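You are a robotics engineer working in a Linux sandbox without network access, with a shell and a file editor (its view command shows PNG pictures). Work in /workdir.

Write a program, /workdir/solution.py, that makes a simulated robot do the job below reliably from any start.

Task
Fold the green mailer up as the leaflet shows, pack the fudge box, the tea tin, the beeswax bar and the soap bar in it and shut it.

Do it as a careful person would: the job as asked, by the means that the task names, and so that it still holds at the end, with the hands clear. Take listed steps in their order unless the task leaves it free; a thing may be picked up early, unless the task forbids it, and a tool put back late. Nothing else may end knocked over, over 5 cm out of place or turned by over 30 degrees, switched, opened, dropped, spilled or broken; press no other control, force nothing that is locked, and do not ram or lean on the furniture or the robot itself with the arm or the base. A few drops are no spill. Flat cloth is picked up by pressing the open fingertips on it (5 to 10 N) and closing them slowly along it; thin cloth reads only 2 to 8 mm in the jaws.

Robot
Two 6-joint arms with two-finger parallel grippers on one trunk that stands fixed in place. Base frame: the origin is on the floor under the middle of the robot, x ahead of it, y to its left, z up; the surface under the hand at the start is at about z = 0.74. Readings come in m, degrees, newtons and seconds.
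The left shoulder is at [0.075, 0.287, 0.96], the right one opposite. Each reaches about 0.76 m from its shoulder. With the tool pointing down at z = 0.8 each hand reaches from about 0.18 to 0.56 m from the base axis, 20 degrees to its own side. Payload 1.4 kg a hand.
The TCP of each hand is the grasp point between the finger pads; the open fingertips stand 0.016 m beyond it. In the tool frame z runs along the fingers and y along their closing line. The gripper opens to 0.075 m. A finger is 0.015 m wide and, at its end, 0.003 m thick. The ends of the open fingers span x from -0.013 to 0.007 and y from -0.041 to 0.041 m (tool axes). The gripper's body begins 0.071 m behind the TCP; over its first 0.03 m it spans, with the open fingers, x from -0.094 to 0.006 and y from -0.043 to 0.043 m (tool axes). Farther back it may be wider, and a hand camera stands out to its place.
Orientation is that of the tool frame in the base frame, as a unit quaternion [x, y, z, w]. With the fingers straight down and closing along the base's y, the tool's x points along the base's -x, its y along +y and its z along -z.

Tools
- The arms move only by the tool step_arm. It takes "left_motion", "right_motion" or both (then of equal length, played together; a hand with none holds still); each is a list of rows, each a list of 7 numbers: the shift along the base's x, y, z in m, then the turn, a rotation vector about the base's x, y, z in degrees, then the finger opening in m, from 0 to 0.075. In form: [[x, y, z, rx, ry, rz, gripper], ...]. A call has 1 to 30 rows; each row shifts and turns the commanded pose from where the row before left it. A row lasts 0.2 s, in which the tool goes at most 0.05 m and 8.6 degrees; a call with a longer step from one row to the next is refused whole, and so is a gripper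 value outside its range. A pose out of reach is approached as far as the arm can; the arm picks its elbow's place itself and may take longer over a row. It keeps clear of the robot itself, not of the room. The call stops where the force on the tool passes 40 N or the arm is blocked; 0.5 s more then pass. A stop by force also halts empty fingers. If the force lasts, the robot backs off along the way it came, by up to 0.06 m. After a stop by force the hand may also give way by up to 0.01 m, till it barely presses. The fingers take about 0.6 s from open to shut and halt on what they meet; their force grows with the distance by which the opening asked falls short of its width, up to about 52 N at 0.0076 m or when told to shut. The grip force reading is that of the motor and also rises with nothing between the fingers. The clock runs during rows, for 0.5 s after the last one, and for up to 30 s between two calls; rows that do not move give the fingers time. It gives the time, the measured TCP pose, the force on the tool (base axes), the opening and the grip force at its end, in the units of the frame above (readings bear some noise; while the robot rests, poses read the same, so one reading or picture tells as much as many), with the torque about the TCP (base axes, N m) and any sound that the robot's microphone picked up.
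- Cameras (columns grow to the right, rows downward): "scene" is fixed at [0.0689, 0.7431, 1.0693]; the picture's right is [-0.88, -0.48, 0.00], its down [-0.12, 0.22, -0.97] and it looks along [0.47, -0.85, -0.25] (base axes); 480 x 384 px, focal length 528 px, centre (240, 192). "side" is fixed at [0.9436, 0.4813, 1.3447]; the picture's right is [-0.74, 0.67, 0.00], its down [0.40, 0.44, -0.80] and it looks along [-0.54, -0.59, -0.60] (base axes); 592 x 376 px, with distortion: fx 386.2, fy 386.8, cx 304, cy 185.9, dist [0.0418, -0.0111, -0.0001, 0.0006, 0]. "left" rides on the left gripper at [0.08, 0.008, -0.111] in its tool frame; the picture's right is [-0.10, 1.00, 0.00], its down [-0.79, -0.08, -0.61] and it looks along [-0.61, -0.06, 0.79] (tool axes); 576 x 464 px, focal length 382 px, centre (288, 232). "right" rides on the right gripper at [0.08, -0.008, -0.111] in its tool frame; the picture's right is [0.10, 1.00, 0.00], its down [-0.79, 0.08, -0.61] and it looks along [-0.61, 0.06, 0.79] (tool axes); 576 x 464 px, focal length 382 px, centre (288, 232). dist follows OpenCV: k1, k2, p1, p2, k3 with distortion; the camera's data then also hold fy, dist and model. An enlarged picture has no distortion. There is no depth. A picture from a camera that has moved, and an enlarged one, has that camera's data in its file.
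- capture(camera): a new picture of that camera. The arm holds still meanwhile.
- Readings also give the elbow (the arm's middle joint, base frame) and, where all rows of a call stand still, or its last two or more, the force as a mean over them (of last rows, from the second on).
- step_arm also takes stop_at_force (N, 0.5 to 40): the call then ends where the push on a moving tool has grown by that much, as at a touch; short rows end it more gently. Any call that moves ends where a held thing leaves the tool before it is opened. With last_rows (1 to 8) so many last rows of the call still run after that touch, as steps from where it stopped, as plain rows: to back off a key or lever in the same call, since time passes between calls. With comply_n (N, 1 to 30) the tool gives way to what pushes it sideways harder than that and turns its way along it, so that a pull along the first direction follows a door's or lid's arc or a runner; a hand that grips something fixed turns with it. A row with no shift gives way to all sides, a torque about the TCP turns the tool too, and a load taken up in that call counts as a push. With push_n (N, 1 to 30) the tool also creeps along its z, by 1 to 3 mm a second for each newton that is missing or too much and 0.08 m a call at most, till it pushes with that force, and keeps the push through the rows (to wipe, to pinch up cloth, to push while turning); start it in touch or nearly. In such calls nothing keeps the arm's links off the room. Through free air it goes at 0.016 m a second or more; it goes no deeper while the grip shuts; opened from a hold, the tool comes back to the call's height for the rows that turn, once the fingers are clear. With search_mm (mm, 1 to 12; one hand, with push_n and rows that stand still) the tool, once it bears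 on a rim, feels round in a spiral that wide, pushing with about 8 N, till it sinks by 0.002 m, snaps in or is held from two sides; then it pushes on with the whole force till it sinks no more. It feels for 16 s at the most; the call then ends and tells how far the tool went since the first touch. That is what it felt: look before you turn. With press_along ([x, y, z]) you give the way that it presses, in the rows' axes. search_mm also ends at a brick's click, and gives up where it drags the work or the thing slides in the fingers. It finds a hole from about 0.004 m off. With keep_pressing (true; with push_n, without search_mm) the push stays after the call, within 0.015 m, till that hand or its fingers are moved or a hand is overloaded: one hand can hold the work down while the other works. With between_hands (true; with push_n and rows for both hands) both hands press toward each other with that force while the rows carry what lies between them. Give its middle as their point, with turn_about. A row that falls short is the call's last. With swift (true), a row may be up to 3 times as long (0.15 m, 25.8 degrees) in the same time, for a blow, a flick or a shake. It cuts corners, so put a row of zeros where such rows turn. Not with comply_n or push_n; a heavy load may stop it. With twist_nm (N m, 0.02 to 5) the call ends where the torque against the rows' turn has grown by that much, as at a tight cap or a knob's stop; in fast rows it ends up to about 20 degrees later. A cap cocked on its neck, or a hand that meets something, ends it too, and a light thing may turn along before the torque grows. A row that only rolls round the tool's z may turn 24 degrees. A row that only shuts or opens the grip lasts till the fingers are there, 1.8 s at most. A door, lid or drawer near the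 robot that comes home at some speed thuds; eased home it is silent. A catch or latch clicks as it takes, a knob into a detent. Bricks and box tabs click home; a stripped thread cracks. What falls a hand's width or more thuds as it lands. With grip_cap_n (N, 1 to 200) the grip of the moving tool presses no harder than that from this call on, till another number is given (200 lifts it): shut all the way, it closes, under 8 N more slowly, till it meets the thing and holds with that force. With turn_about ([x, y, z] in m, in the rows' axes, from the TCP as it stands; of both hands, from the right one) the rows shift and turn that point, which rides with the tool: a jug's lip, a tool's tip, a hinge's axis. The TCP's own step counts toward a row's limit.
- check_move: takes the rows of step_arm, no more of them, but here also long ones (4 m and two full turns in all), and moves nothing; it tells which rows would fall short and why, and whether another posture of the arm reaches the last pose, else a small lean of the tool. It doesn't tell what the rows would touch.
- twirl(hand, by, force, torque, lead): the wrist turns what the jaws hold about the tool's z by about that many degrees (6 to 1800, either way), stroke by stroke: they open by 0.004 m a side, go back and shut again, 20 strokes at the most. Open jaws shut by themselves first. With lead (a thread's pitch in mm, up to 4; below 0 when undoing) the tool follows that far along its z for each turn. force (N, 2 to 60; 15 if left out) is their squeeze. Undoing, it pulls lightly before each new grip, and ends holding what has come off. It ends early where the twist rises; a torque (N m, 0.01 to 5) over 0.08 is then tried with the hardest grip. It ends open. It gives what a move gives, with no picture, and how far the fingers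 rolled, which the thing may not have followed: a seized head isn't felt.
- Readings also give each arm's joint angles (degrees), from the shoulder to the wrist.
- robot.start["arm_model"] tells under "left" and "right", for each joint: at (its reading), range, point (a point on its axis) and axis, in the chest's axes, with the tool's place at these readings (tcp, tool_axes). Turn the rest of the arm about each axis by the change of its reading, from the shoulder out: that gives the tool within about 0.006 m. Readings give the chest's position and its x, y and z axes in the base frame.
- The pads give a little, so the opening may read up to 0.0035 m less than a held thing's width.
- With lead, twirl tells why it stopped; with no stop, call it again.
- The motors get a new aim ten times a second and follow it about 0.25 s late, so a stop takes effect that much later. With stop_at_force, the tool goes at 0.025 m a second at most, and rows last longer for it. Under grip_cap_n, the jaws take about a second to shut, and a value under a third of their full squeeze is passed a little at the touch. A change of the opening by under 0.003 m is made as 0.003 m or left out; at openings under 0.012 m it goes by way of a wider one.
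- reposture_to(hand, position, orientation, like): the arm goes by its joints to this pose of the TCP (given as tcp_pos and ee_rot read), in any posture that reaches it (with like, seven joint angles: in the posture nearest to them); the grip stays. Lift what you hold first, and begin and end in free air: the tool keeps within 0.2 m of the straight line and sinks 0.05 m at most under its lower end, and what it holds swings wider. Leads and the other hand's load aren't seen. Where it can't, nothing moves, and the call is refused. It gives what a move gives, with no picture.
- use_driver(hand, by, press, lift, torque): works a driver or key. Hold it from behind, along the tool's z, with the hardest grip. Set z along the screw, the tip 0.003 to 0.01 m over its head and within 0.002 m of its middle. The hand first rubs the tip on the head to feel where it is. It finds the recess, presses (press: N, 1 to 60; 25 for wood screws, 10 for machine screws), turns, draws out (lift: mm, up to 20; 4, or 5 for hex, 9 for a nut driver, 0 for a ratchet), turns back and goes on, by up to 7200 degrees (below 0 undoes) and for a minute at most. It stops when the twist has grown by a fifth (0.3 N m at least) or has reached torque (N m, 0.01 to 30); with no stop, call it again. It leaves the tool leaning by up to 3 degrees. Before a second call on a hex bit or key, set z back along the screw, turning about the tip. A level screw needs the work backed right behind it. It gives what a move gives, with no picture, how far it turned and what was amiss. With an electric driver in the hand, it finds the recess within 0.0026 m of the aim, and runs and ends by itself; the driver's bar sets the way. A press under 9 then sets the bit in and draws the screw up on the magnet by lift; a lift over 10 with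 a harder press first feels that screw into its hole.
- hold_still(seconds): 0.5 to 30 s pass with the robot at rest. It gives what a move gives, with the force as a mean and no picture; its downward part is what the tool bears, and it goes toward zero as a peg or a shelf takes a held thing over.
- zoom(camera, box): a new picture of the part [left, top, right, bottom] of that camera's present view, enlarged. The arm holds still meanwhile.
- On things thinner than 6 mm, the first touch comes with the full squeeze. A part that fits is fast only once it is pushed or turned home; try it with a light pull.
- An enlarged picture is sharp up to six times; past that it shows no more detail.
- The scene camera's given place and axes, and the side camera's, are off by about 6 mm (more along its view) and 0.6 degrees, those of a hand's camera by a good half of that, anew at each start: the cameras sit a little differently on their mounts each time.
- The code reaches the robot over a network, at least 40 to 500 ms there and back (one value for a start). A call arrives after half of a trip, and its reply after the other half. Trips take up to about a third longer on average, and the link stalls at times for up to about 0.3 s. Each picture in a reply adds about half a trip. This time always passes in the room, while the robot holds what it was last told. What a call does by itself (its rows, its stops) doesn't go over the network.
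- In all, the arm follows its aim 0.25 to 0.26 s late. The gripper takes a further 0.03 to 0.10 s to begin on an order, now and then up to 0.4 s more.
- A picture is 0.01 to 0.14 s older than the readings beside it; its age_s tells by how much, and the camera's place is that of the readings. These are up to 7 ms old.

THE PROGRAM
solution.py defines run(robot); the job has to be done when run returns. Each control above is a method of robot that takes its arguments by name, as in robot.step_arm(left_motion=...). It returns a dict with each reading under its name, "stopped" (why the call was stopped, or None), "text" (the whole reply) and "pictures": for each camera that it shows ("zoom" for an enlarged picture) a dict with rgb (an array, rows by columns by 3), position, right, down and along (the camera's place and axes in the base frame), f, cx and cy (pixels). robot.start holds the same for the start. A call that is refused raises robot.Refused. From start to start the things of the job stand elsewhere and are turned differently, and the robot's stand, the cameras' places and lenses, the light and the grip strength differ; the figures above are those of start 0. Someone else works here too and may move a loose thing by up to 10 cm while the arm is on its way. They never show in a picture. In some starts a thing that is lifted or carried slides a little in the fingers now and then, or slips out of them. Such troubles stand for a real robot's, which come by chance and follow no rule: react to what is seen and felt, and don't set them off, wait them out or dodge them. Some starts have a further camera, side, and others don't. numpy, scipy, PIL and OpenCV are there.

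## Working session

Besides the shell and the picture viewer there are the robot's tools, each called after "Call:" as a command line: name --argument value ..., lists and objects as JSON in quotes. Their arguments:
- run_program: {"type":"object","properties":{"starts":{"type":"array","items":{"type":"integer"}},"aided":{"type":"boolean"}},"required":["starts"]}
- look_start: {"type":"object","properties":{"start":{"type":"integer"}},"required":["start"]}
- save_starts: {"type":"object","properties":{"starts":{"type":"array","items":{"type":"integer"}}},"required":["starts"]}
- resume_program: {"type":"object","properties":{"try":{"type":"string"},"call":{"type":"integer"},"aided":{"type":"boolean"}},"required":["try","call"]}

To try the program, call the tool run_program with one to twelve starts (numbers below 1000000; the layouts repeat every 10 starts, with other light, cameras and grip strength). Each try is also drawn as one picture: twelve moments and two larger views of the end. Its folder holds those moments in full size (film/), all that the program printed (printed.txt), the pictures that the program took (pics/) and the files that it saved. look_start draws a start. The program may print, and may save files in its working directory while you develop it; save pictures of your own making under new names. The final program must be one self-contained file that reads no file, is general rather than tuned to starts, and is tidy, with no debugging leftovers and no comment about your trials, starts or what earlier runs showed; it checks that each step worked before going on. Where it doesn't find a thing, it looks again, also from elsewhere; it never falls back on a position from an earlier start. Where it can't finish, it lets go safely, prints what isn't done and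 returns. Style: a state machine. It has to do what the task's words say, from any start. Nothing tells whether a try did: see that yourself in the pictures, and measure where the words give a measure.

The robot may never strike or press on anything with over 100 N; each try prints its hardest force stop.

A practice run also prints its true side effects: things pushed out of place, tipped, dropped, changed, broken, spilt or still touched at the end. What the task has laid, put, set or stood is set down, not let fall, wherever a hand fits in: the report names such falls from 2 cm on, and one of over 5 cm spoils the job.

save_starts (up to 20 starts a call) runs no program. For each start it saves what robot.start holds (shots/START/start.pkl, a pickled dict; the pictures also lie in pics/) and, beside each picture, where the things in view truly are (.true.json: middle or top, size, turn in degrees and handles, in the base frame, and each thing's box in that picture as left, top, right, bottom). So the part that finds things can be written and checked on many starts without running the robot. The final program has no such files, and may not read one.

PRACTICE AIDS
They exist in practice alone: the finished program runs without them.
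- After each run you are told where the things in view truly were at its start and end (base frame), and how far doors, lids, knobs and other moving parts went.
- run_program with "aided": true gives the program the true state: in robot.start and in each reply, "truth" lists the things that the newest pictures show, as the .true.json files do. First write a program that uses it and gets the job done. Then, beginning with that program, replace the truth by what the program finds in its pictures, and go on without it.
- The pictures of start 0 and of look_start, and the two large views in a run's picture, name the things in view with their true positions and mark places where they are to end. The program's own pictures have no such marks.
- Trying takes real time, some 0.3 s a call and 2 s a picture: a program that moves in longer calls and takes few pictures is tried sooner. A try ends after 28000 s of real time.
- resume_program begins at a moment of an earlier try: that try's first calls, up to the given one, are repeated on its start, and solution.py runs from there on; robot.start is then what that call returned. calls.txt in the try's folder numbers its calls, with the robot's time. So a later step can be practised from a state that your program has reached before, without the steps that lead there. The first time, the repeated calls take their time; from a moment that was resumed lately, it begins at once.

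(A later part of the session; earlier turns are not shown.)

```bash
cd /workdir/dev; wc -l *.py; cat build.sh; cat /tmp/p.py; cat h_fold.py
```

```text
   101 a_math.py
   194 b_arm.py
   168 c_mailer.py
   256 d_vision.py
   209 e_rig.py
   118 f_calib.py
    97 g_place.py
   471 h_fold.py
   144 i_goods.py
   130 j_lid.py
   257 k_pack.py
   228 l_job.py
     3 lib.py
   136 z_dev.py
    84 zz_check.py
    32 zz_dry.py
    12 zz_off.py
    52 zz_reach.py
     4 zzz_wrap.py
  2696 total
# usage: build.sh "STOP=('x',); RESUME=('083_start0',12)" [extra file]
cd /workdir/dev; { cat [a-y]_*.py z_dev.py $2; echo "$1"; } > ../solution.py; python3 -m py_compile ../solution.py
def patch(job): job.state = 'start_wings'


# ---------------------------------------------------------------- folding
# Poses are given in mm and degrees for the right hand, and are mirrored for the left one.

WORKPLACE = Frame((0.379, 0, TABLE), turn(Z, -90))
NEAR_PLACE = WORKPLACE.shifted(-0.019 * X)    # for the back ears, which are the hardest to reach
LID_PLACE = WORKPLACE.shifted(-0.007 * X)
LOOKOUTS = [(0.33, 0.27, 70), (0.36, 0.3, 55), (0.31, 0.24, 45)]    # x, y and heading


def posed(mailer, arm, x, y, z, heading, lean, bank):
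    """A fingertip frame in the mailer's frame; heading 0 is toward the lid."""
    s = -arm.side
    return mailer.frame @ Frame(vec(s * x, y, z) * MM, aim(90 + s * heading, lean, s * bank))


def by_finger(frame, side, gap):
    """The frame that puts the finger on tool side `side` where `frame` is."""
    return frame @ Frame((0, -side * gap / 2, 0))


def pinching(mailer, arm, angle, along, out, lean, grip, moment=0.0, down=0.0):
    """A pinch on the front wall, which stands at `angle`; it turns the wall with `moment` and presses its crease down."""
    flap = mailer.flap("front", angle)
    frame = flap @ Frame((-arm.side * along * MM, out * MM, 0), turn(X, -90) @ aim(90 - 90 * arm.side, lean))
    axis = np.cross(*flap.axes.T[1:])
    lever = flap.origin - frame.origin
    return Stop(frame, grip, -down * Z, moment * axis + np.cross(lever - axis * (lever @ axis), -down * Z))


def loaded(frame, grip, force, moments):
    """A stop that exerts `force`, and the least torque with which each of the flaps' creases gets its moment."""
    axes = np.array([np.cross(*flap.axes.T[1:]) for flap, _ in moments])
    missing = [moment - axis @ np.cross(frame.origin - flap.origin, force) for axis, (flap, moment) in zip(axes, moments)]
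    return Stop(frame, grip, force, np.linalg.lstsq(axes, missing, rcond=None)[0])


# How an ear is pinched to overfold its wall: the place on it, the tool's slant, the ear's angle by the wall's.
EAR_GRIPS = {"front": ((37, 25), 39, ([52, 75, 95, 120, 145, 162], [30, 10, -2, -13, -26, -42])),
             "back": ((38, 41), 31, ([25, 50, 70, 92, 120, 152], [66, 60, 30, -8, -14, -17]))}


# The hand's heading, lean and bank while it pushes an ear, by the ear's angle.
EAR_PUSHES = {"front": ([-8, 70, 145], [(-72, 0, 30), (-69, -21, 23), (-63, -32, 20)]),
              "back": ([25, 85, 145], [(-4, -12, 52), (-11, 22, 54), (-10, 41, 35)])}


# The way of the finger that rolls an inner wall: the roll, its reach along the wall, the hand's bank and its offset.
# It slides down the wall all the while, which makes the narrow top strip turn with it.
ROLL = [(42, 24, 45, 3), (62, 28, 42, 3), (85, 33, 30, 2), (105, 38, 20, 2), (122, 44, 12, 1), (138, 49, 8, 1), (152, 54, 5, 0), (162, 56, 3, 0)]
ROLL_AGAIN = [(105, 18, 25, 2), (122, 24, 14, 1), (138, 32, 8, 1), (152, 44, 5, 0), (162, 56, 3, 0)]


def ear_pinch(mailer, arm, wall, grip, moment=0.0, down=0.0, bend=None):
    (up, out), slant, bends = EAR_GRIPS[wall]
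    name, side = f"{arm.name} {wall} ear", mailer.flap(wall)
    angle = np.degrees(np.arctan2(side.axes[2, 1], side.axes[2, 2]))
    bend = np.interp(angle, *bends) if bend is None else bend
    ear = mailer.flap(name, bend)
    frame = ear @ Frame((up * MM, out * MM, 0), turn(X, -90) @ turn(Y, slant) @ aim(0))
    inward = -unit(mailer.flap(wall, 0).axes[:, 1] * (X + Y))
    push = min(down * np.interp(angle, [110, 135], [0.2, 0]), moment / (up * MM)) * inward - down * Z
    stop = loaded(frame, grip, push, [(side, moment), (ear, np.sign(bend) * resistance("ear", abs(bend)) * (down > 0))])
    stop.mailer = mailer.bent({name: bend})
    return stop


class Folder:
    """The hands' work on the mailer, and what is known of its state."""

    def __init__(self, rig):
        self.rig, self.mailer, self.vain_looks, self.locked = rig, None, 0, set()

    def observe(self, doubts=(), cameras=SIDE, rocking=False):
        """Bring the mailer's state up to date from new pictures; where they do not fit, search for it round about."""
        rig, doubts = self.rig, [name for name in doubts if name not in self.locked]
        views = [rig.look(rig.arms[name]) if name in SIDE else rig.watch(name, self.mailer.corners()) for name in cameras]
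        frames = [view.frame for view in views]
        found = refit(views, self.mailer, doubts, rocking)
        if found.share < 0.42:
            for view, frame in zip(views, frames):
                view.frame = frame
            elsewhere = search_mailer(views + [rig.watch(name) for name in rig.fixed], self.mailer)
            found = best_of(found, refit(views, elsewhere, doubts, rocking))
        self.confirm_sight(found.share > 0.2)
        self.mailer = found.mailer
        return views

    def lookout(self, arm):
        """Where a hand stands back to look; a little elsewhere after each look in vain."""
        x, y, heading = LOOKOUTS[self.vain_looks % len(LOOKOUTS)]
        return Stop(Frame((x, arm.side * y, HIGH), aim(-arm.side * heading, 14)), OPEN)

    def stand_back(self):
        self.rig.travel({arm: self.lookout(arm) for arm in self.rig.arms.values()}, rest=3)

    def confirm_sight(self, seen):
        self.vain_looks = 0 if seen else self.vain_looks + 1
        if not seen:
            raise Trouble("the mailer is not to be made out")

    def survey(self, doubts=(), cameras=SIDE, rocking=False):
        self.stand_back()
        return self.observe(doubts, cameras, rocking)

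    def hold(self, arm, x, y, heading, lean, bank, force=20, over=0.07):
        """Press the mailer on the table with the shut fingertips."""
        frame = posed(self.mailer.rocked(0), arm, x, y, 3, heading, lean, bank) @ Frame((-0.006 * np.sign(lean), 0, 0))
        spot = Stop(frame, SHUT)
        self.rig.travel({arm: raised(spot, over)})
        self.rig.move({arm: raised(spot, 0.01)}, 0.15)
        self.rig.settle(arm, within=0.003)
        self.rig.move({arm: Stop(frame, SHUT, -2 * Z)}, 0.03)
        self.rig.move({arm: Stop(frame, SHUT, -force * Z)}, 0.08)

    def let_go(self, arm, height=0.07):
        spot = Stop(arm.goal)
        self.rig.move({arm: [spot, raised(spot, 0.01), raised(spot, height)]}, 0.15, rest=0)

    def lift_front(self, under):
        """Swing the floor up by the front edge, which then stays in the air.

        With `under` the finger tries to get below the edge, as it can where that is raised or juts over the table.
        """
        rig, arm, mailer, start = self.rig, self.rig.right, self.mailer.rocked(0), max(self.mailer.tilt, 0)
        hinge, along, bias = mailer.frame @ vec(0.062, BACK_Y, 0), mailer.frame.axes[:, 0], np.zeros(3)

        def edge(angle, off=0.0, inward=0.0, lift=0.0, down=0.0):
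            flap = mailer.rocked(angle).bent({"front": max(0.4 * min(angle, 15), mailer.angles["front"])}).flap("front")
            point = flap @ vec(0.062, WALL + off, -CARD / 2)
            radial = unit(point - hinge)
            axes = mailer.flap("front", 0).axes @ turn(X, -14 if under else min(1.2 * angle, 14) - 3.5) @ aim(180)
            force = -inward * (radial + 0.3 * along) + lift * np.cross(radial, along) - down * Z
            return Stop(by_finger(Frame(point + bias + 0.007 * under * axes[:, 2], axes), -1, OPEN), OPEN, force)

        rig.move({arm: [raised(edge(start, 0.008), height) for height in (0.05, 0.014)]}, 0.15, rest=3)
        rig.settle(arm, within=0.002)
        if under:
            rig.move({arm: edge(start, 0.008)}, 0.04, rest=2)
            under = arm.tip.origin[2] < arm.goal.origin[2] + 0.003
        if under:
            rig.move({arm: [edge(start), edge(start, 0, 5)]}, 0.06)
        else:
            start = 0
            rig.move({arm: edge(0, 0.006, down=2)}, 0.03)
            bias = (arm.tip.origin - arm.goal.origin) * Z
            rig.move({arm: [edge(0, -0.002, down=1.5), edge(0, 0, 5, down=2), edge(0, 0, 5, down=15), edge(0, 0, 8, down=15)]}, 0.06)
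        inward = 6 if under else 8
        rig.move({arm: [edge(angle, 0, inward, 2.4 * min(1, angle / 14)) for angle in np.linspace(start, 36, 8)]}, 0.1)
        rig.move({arm: [edge(30, 0, inward, 1.2), edge(25, 0, inward, 1.2), edge(19, 0, 5), edge(18), edge(18, 0.012)]}, 0.08)
        self.mailer = mailer.rocked(10).bent({"back": 10})

    def beside_front(self, height):
        """The open hand, slanted for pinching the front wall, with its lower finger just beyond the edge."""
        mailer = self.mailer.rocked(0)
        axes = pinching(mailer, self.rig.right, 70, 65, 0, 33, OPEN).frame.axes
        return Stop(by_finger(Frame(mailer.frame @ vec(0.065, FRONT_Y - WALL - 0.011, height), axes), 1, OPEN), OPEN)

    def start_front(self):
        """Hold the back wall down, get the front edge off the table and fold the front wall as far as one hand can."""
        rig, place = self.rig, self.mailer.rocked(0).frame
        self.hold(rig.left, 50, 109, 90, 35, 0)
        for under in (True, True, False, True, None):
            rig.move({rig.right: self.beside_front(0.07)}, 0.2, rest=3)
            self.observe((), ("right", "scene"), rocking=True)
            if np.linalg.norm(self.mailer.rocked(0).frame.origin - place.origin) > 0.03:
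                raise Trouble("the blank has moved")
            if (self.mailer.flap("front") @ vec(0, WALL, 0))[2] > TABLE + 0.025:
                return self.fold_front()
            if under is not None:
                self.lift_front(under)
        raise Trouble("the front edge does not come up")

    def fold_front(self, lift=67, most=130):
        """Pinch the front wall, crease the back wall by swinging the floor up, then overfold the front wall."""
        rig, arm = self.rig, self.rig.right
        mailer = self.mailer.rocked(0)

        def pinch(angle, out, grip, moment=0.0, down=0.0):
            return pinching(mailer, arm, angle, 65, out, 33, grip, moment, down)

        def lifted(tilt, angle=42, most=0):
            state, moment = mailer.rocked(tilt), resistance("front", angle, 62)
            force = state.frame.axes @ vec(0, 3 * (not most), (resistance("back", tilt, most) - moment) / (2 * BACK_Y))
            return loaded(pinching(state, arm, angle, 65, held, 33, SHUT).frame, SHUT, force, [(state.flap("front"), moment)])

        rig.move({arm: [self.beside_front(0.04), self.beside_front(0.012)]}, 0.1)
        rig.settle(arm, within=0.002)
        rig.move({arm: [pinch(62, 30, 0.06), pinch(62, 30, 0.025)]}, 0.08)
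        for out in (30, 24, 18):    # till the floor is felt on the table, which tells where the wall is held
            rig.move({arm: pinch(62, out, SHUT, 0.35, 5)}, 0.06, rest=3)
            if arm.push[2] < -9:
                break
        rig.check_pinch(arm)
        held = np.clip((mailer.flap("front", 62).inverse() @ arm.tip.origin)[1] / MM, 16, 45)
        rig.move({arm: [lifted(20, 55), lifted(35, 48), lifted(50), lifted(lift)]}, 0.1, rest=2)
        rig.move({arm: [lifted(48, most=lift), lifted(springback(lift), most=lift)]}, 0.1)
        self.let_go(rig.left)
        rig.move({rig.left: self.lookout(rig.left)}, 0.25)
        rig.move({arm: [lifted(12, 52, lift), lifted(4, 58, lift), pinch(62, held, SHUT, 0.35, 5)]}, 0.1)
        rig.move({arm: [pinch(angle, held, SHUT, min(0.8, angle / 120), min(16, angle / 6)) for angle in np.linspace(70, most, 6)]}, 0.1, rest=2)
        rest = most - 46
        rig.move({arm: [pinch(rest + 25, held, SHUT, 0.45, 12), pinch(rest + 10, held, SHUT, 0.2, 7), pinch(rest, held, SHUT, 0, 2)]}, 0.1)
        rig.move({arm: pinch(rest, held, 0.04)}, 0.1, rest=3)
        rig.move({arm: [pinch(rest, 90, 0.04), raised(pinch(rest, 90, 0.04), 0.06)]}, 0.15, rest=0)
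        self.mailer = mailer.bent({"front": rest, "back": springback(lift) - 7})

    def take_front_ears(self):
        rig, mailer, spots = self.rig, self.mailer, {}
        for arm in rig.arms.values():
            frame, ear = ear_pinch(mailer, arm, "front", OPEN).frame, mailer.flap(arm.name + " front ear")
            spots[arm] = Stop(frame.shifted(ear.axes[:, 2] * (ear.axes[:, 2] @ (ear.origin - frame.origin))), 0.05)
        rig.pinch(spots)
        rig.move({arm: ear_pinch(mailer, arm, "front", SHUT) for arm in spots}, 0.05)

    def take_back_ears(self):
        """Squeeze the two ears by their edges so that they bend up, then pinch them."""
        rig, mailer, arms = self.rig, self.mailer, self.rig.arms.values()
        bias = {arm: np.zeros(3) for arm in arms}

        def scoop(arm, bend, off=0.0, force=0.0, gap=0.06, down=0.0):
            name, pinch = arm.name + " back ear", ear_pinch(mailer, arm, "back", gap)
            inward, axes = pinch.mailer.flap(name).axes[:, 2], pinch.frame.axes
            low, edge = (mailer.flap(name, angle) @ vec(0.04, 0.061 + off, -CARD / 2) for angle in (0, bend))
            depth = min((low[2] - TABLE - 0.002) / -axes[2, 2], 0.02)
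            stop = Stop(Frame(edge + gap / 2 * inward + depth * axes[:, 2] + bias[arm], axes), gap,
                        -force * mailer.flap(name, 0).axes[:, 1] - down * Z)
            stop.mailer = mailer.bent({name: bend})
            return stop

        rig.travel({arm: Stop(scoop(arm, 0, 0.02).frame.shifted(vec(-0.04, 0, 0.05)), 0.06) for arm in arms})
        rig.move({arm: raised(scoop(arm, 0, 0.012), 0.012) for arm in arms}, 0.1, rest=2)
        rig.settle(*arms, within=0.002)
        rig.move({arm: [scoop(arm, 0, 0.01), scoop(arm, 0, 0.01, down=3)] for arm in arms}, 0.04, rest=2)
        bias = {arm: (arm.tip.origin - arm.goal.origin) * Z for arm in arms}
        rig.move({arm: [scoop(arm, 0, 0.01, down=1), scoop(arm, 0, 0, 1, down=1), scoop(arm, 0, 0, 3, down=1)] for arm in arms}, 0.05)
        rig.move({arm: [scoop(arm, bend, 0, 3) for bend in (10, 20, 30)] for arm in arms}, 0.08)
        rig.move({arm: [scoop(arm, bend, 0, 2.5) for bend in (38, 46, 54)] for arm in arms}, 0.06)
        rig.move({arm: scoop(arm, 62, 0, 2, 0.014) for arm in arms}, 0.03)
        rig.move({arm: ear_pinch(mailer, arm, "back", 0.014, down=1) for arm in arms}, 0.04, rest=2)
        rig.move({arm: ear_pinch(mailer, arm, "back", SHUT) for arm in arms}, 0.05, rest=3)
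        rig.check_pinch(*arms)

    def overfold(self, wall, start, most=156):
        """With both ears pinched: fold a wall nearly flat, so that it springs back to upright."""
        rig, mailer, arms = self.rig, self.mailer.rocked(0), self.rig.arms.values()
        before, rest = mailer.angles[wall] / 0.565 + 8, 88 if wall == "front" else 94
        downs = [2, 5, 10, 14, 15] if wall == "front" else [1, 2, 3, 8, 14]

        def pinch(arm, angle, before, rock=0, firm=1.0):
            down = 0 if rock else np.interp(angle, [23, 60, 90, 120, 162], downs) * firm
            stop = ear_pinch(mailer.rocked(rock).bent({wall: angle}), arm, wall, SHUT, resistance(wall, angle, before) / 2, down)
            if wall == "back" and before < 150:
                stop.frame = stop.frame.shifted(np.interp(angle, [60, 80, 105, 125], [0, 0.012, 0.012, 0]) * Z)
            return stop

        for way in (*start, [(0, 105), (0, 120)], [(0, 135), (0, 145)], [(0, most)]):
            rig.move({arm: [pinch(arm, angle, before, rock) for rock, angle in way] for arm in arms}, 0.1, rest=2)
            mailer = Mailer(NEAR_PLACE, mailer.angles) if wall == "back" else mailer
        rig.move({arm: [pinch(arm, angle, 164) for angle in (148, 135, 120, 105)] + [pinch(arm, rest, 164, firm=0.3)] for arm in arms}, 0.1, rest=2)
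        mailer = Mailer(WORKPLACE if wall == "back" else NEAR_PLACE, mailer.angles)
        rig.move({arm: pinch(arm, rest, 164, firm=0.05) for arm in arms}, 0.05, rest=2)
        self.mailer = mailer.bent({wall: 88})
        if wall == "back":
            rig.move({arm: [ear_pinch(mailer.bent({wall: 78}), arm, wall, SHUT, bend=bend) for bend in (10, 35, 60, 30)] for arm in arms}, 0.12)
            self.mailer = mailer.bent({wall: 84, "left back ear": 28, "right back ear": 28})
        self.drop_ears()

    def drop_ears(self):
        spots = {arm: Stop(arm.goal, 0.03) for arm in self.rig.arms.values()}
        self.rig.move(spots, 0.05, rest=3)
        self.rig.move({arm: [withdrawn(spot, 0.045), raised(withdrawn(spot, 0.05), 0.04)] for arm, spot in spots.items()}, 0.1, rest=0)

    def raise_front(self):
        self.take_front_ears()
        landing = [[(self.mailer.tilt / 2, 72), (3, 75)], [(0.1, 77)]] if self.mailer.tilt > 4 else []
        self.overfold("front", landing + [[(0, 78), (0, 84), (0, 92)]])

    def raise_back(self):
        self.take_back_ears()
        self.overfold("back", [[(0, 35), (0, 50)], [(0, 60), (0, 70)], [(0, 81), (0, 92)]])

    def fold_ear(self, arm, wall, most=145):
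        """Push an ear round with the shut fingertips, so far that it stays turned in."""
        rig, mailer, name = self.rig, self.mailer.rocked(0), f"{arm.name} {wall} ear"
        angles, attitudes = EAR_PUSHES[wall]

        def push(angle, off=0.0, before=0):
            flap, attitude = mailer.flap(name, angle), [np.interp(angle, angles, v) for v in zip(*attitudes)]
            frame = Frame(flap @ vec(0.026, 0.047, -0.006 - off), posed(mailer, arm, 0, 0, 0, *attitude).axes)
            stop = Stop(frame, SHUT, (off == 0) * 0.4 * resistance("ear", angle, before) / 0.047 * flap.axes[:, 2])
            stop.mailer = mailer.bent({name: angle})
            return stop

        now, rest = mailer.angles[name], springback(most)
        rig.travel({arm: raised(withdrawn(push(now, 0.015), 0.06), 0.03)})
        rig.move({arm: withdrawn(push(now, 0.012), 0.04)}, 0.15, rest=2)
        rig.settle(arm, within=0.003)
        rig.move({arm: push(now, 0.008)}, 0.08)
        for part in np.linspace(now, most, 9).reshape(3, 3):
            rig.move({arm: [push(angle, before=now / 0.565 + 8) for angle in part]}, 0.1)
        rig.move({arm: [push(angle, before=most) for angle in np.linspace(most, rest, 5)] + [push(rest - 5, 0.01)]}, 0.1)
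        rig.move({arm: raised(withdrawn(push(rest - 5, 0.012), 0.06), 0.05)}, 0.15, rest=0)
        self.mailer = mailer.bent({name: rest})

    def fold_ears(self, arm, walls):
        other = self.rig.other(arm)
        self.hold(other, 38, 8, 90, 25, -10, 18, 0.1)
        for wall in walls:
            self.fold_ear(arm, wall)
        self.rig.travel({arm: self.lookout(arm)})
        self.let_go(other, 0.1)

    def curled(self, arm, outer, roll):
        """The mailer with an outer wall at an angle, and its inner wall rolled over it by another."""
        top = np.interp(roll, [0, 20, 110, 180], [0, 10, 100, 90])
        return self.mailer.rocked(0).bent({arm.name + " outer": outer, arm.name + " top": top, arm.name + " inner": roll - top})

    def rolling(self, arm, outer, roll, reach=45, bank=45.0, off=0.0, force=0.0, tilt=0.0, along=-8, clear=5):
        """One fingertip `reach` along a side flap's inner wall, on its outer face; the other stays `clear` of the outer wall."""
        mailer = self.curled(arm, outer, roll).rocked(tilt)
        flap, axes = mailer.flap(arm.name + " inner"), mailer.flap(arm.name + " outer", 0).axes @ turn(X, -bank)
        tip, push = flap @ vec(along * MM, reach * MM, -CARD / 2 - off * MM), force * flap.axes[:, 2]
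        gap = max(SIDE_X + CARD / 2 + clear * MM - abs((mailer.frame.inverse() @ tip)[0]), 0) / np.cos(np.radians(bank))
        frame = Frame(tip + gap / 2 * axes[:, 1], axes @ aim(0, 24))
        stop = Stop(frame, gap, push, np.cross(tip - frame.origin, push))
        stop.mailer = mailer
        return stop

    def front_pinch(self, arm, grip, angle=85, tilt=0.0, down=0.0):
        stop = pinching(self.mailer.rocked(tilt), arm, angle, 55, 38, 25, grip, 0.012 * down * (angle > 88), down)
        stop.mailer = self.mailer.rocked(tilt).bent({"front": angle})
        return stop

    def raise_side(self, arm, tilt=25):
        """Tilt the mailer by its front wall with the other hand, put a finger under the side flap and swing that up."""
        rig, other = self.rig, self.rig.other(arm)

        def under(reach, off, outer=0, tilt=tilt, along=-25):
            return self.rolling(arm, outer, outer, reach, off=off, tilt=tilt, along=along)

        def held(angle=85, tilt=0.0, down=0.0):
            return self.front_pinch(other, SHUT, angle, tilt, down)

        rig.travel({arm: raised(under(95, 0), 0.06)})
        rig.pinch({other: self.front_pinch(other, 0.04, self.mailer.angles["front"])})
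        rig.move({arm: under(90, 8)}, 0.15, rest=2)
        rig.settle(arm, within=0.003)
        rig.move({other: [held(86, tilt / 2), held(87, tilt)]}, 0.08, rest=2)
        rig.move({arm: [under(75, 28), under(40, 28)]}, 0.08)
        rig.move({other: [held(86, tilt / 2), held(), held(down=10)],
                  arm: [under(39, 22, 6, tilt / 2, -20), under(37, 15, 12, 0, -15), under(37, 12, 14, 0, -15)]}, 0.06, rest=2)
        rig.move({arm: [self.rolling(arm, outer, 16, 35, off=4, force=1.2) for outer in (30, 45)]}, 0.08)
        rig.move({other: [held(88, down=11), held(91, down=12)],
                  arm: [self.rolling(arm, outer, 16, 38, off=4, force=1.2) for outer in (60, 75)]}, 0.08)
        rig.move({arm: self.rolling(arm, 87, 18, 38, off=3, force=1.2)}, 0.08)
        self.mailer = self.mailer.bent({"front": 89})

    def lower_side(self, arm):
        """Let a side flap sink back; it stays off the table."""
        rig = self.rig
        rig.move({arm: [self.rolling(arm, 65, 10, 44, off=4), self.rolling(arm, 45, 5, 44, off=6), self.rolling(arm, 30, 0, 50, off=12),
                        self.rolling(arm, 30, 0, 85, off=15)]}, 0.1, rest=0)
        self.mailer = self.curled(arm, 38, 5)

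    def back_pinch(self, arm, grip, wall=92, ear=90, down=0.0, clear=False):
        mailer = self.mailer.rocked(0).bent({"back": wall, arm.name + " back ear": ear})
        frame = mailer.flap(arm.name + " back ear") @ Frame((0.039, 0.046, 0), turn(X, -90) @ turn(Y, 52) @ aim(0))
        stop = loaded(frame, grip, -down * Z, [(mailer.flap("back"), 0.03)]) if clear else Stop(frame, grip, -down * Z)
        stop.mailer = mailer
        return stop

    def hold_back_wall(self, arm):
        """Pull the back wall upright by an ear, and press that ear on the floor."""
        rig, wall, ear = self.rig, self.mailer.angles["back"], self.mailer.angles[arm.name + " back ear"]
        rig.pinch({arm: self.back_pinch(arm, 0.04, wall, ear)}, rise=0.02)
        rig.move({arm: [self.back_pinch(arm, SHUT, (wall + 90) / 2, (ear + 90) / 2, 1), self.back_pinch(arm, SHUT, down=2),
                        self.back_pinch(arm, SHUT, down=12)]}, 0.08, rest=2)
        self.mailer = self.mailer.bent({"back": 88, arm.name + " back ear": 90})

    def begin_roll(self, arm):
        """Swing a raised side flap up against the ears; returns the rest of the way for rolling it."""
        rig, (outer, top, inner) = self.rig, (self.mailer.angles[f"{arm.name} {part}"] for part in ("outer", "top", "inner"))
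        if top + inner < 55:
            rig.travel({arm: raised(self.rolling(arm, outer - 3, 0, 85, off=15), 0.03)})
            rig.move({arm: [self.rolling(arm, outer - 3, 0, reach, off=14) for reach in (80, 34)]}, 0.1, rest=2)
            rig.move({arm: [self.rolling(arm, *pose, 45, 3, force) for *pose, force in ((50, 10, 32, 1), (70, 16, 27, 2), (88, 22, 22, 3))]}, 0.08)
            return ROLL
        spot = self.cupping(arm, outer, 55, OPEN, 6) if outer < 75 else Stop(self.rolling(arm, 90, 176, 46, 0).frame, 0.035)
        rig.travel({arm: raised(withdrawn(spot, 0.07), 0.02)})
        rig.move({arm: withdrawn(spot, 0.06)}, 0.1, rest=2)
        rig.settle(arm, within=0.003)
        rig.move({arm: spot}, 0.08)
        if outer >= 75:
            return []
        rig.move({arm: [self.cupping(arm, (outer + 88) / 2, 48, OPEN, 0, 3), self.cupping(arm, 88, 35, 0.07, 0, 6)]}, 0.08)
        return ROLL_AGAIN

    def cupping(self, arm, outer, bank, gap, off, force=0.0):
        """One fingertip on a side flap's outer wall, the other above its curled inner wall."""
        flap, lying = (self.mailer.rocked(0).flap(arm.name + " outer", angle) for angle in (outer, 0))
        axes, tip = lying.axes @ turn(X, -bank), flap @ vec(-0.008, 0.038, -CARD / 2 - (2 + off) * MM)
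        frame, push = Frame(tip - gap / 2 * axes[:, 1], axes @ aim(0, 24)), force * flap.axes[:, 2]
        return Stop(frame, gap, push, np.cross(tip - frame.origin, push))

    def end_roll(self, arm, way):
        """Roll the inner wall down, squeeze the double wall at its foot, and stroke the tabs home; tells whether both clicked."""
        rig = self.rig
        if way:
            rig.move({arm: [self.rolling(arm, 90, *pose, 110 / pose[1]) for pose in way]}, 0.08)
        clicks = rig.clicks
        for reach, grip, push in ((53, 10, 18), (46, 14, 26), (46, 18, 30)):
            foot = self.rolling(arm, 90, 176, reach, 0).frame
            rig.move({arm: Stop(foot, SHUT)}, rest=4, grip_cap_n=200)
            rig.move({arm: Stop(foot, SHUT)}, rest=2, grip_cap_n=grip)
            rig.move({arm: [Stop(foot.shifted(-0.002 * Z), SHUT, -push * Z)] * 3 + [Stop(foot, SHUT)]})
            if rig.clicks < clicks + 2:
                rig.move({arm: Stop(foot, SHUT)}, rest=3, grip_cap_n=200)
            rig.move({arm: Stop(foot, 0.03)}, rest=2, grip_cap_n=200)
            if rig.clicks >= clicks + 2:
                break
            rig.move({arm: Stop(self.rolling(arm, 90, 176, 46, 0).frame, 0.03)}, rest=2)
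        rig.move({arm: withdrawn(Stop(foot, 0.03), 0.075)}, 0.12, rest=0)
        self.mailer = self.curled(arm, 90, 180).bent({f"{arm.name} {wall} ear": 90 for wall in ("front", "back")})
        return rig.clicks >= clicks + 2

    def release(self, arm):
        """Unload a pinch, open it and draw the hand out."""
        spot = arm.goal
        self.rig.move({arm: Stop(spot, SHUT)}, rest=2)
        self.rig.move({arm: Stop(spot, 0.03)}, rest=3)
        self.rig.move({arm: raised(withdrawn(Stop(spot, 0.03), 0.045), 0.025)}, 0.15, rest=0)

    def square_up(self, place):
        """Slide the mailer to a place by its front wall."""
        arm = self.rig.left if self.mailer.frame.origin[1] + 0.002 * wrap(self.mailer.frame.yaw + 90) > 0 else self.rig.right
        angle = self.mailer.angles["front"]
        self.rig.pinch({arm: self.front_pinch(arm, 0.04, angle)})
        self.mailer = Mailer(place, self.mailer.angles)
        self.rig.move({arm: self.front_pinch(arm, SHUT, angle)}, 0.05, rest=2)
        self.release(arm)

    def roll_side(self, arm):
        """Raise a side's outer wall, roll its inner wall in and lock it.

        Till the first side is locked the back wall leans in, and the other hand has to hold it upright.
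        """
        rig, other, angles = self.rig, self.rig.other(arm), self.mailer.angles
        first, lying = not self.locked, angles[arm.name + " outer"] < 25
        if lying:
            self.raise_side(arm)
        if lying and first:
            self.lower_side(arm)
            return self.release(other)
        if first:
            self.hold_back_wall(other)
            way = self.begin_roll(arm)
            rig.move({other: self.back_pinch(other, SHUT, 88, down=5, clear=True)}, 0.08)
        elif lying:
            way = ROLL
            rig.move({arm: self.rolling(arm, 89, 22, 22, 45, 3, 3), other: self.front_pinch(other, SHUT, 89, down=10)}, 0.08)
        else:
            rig.pinch({other: self.front_pinch(other, 0.04, angles["front"])})
            rig.move({other: self.front_pinch(other, SHUT, 89, down=10)}, 0.08)
            way = self.begin_roll(arm)
        if self.end_roll(arm, way):
            self.locked.add(arm.name + " outer")
        if first:
            rig.move({other: self.back_pinch(other, SHUT, 88, 78, down=6)}, 0.08)
        self.release(other)
```

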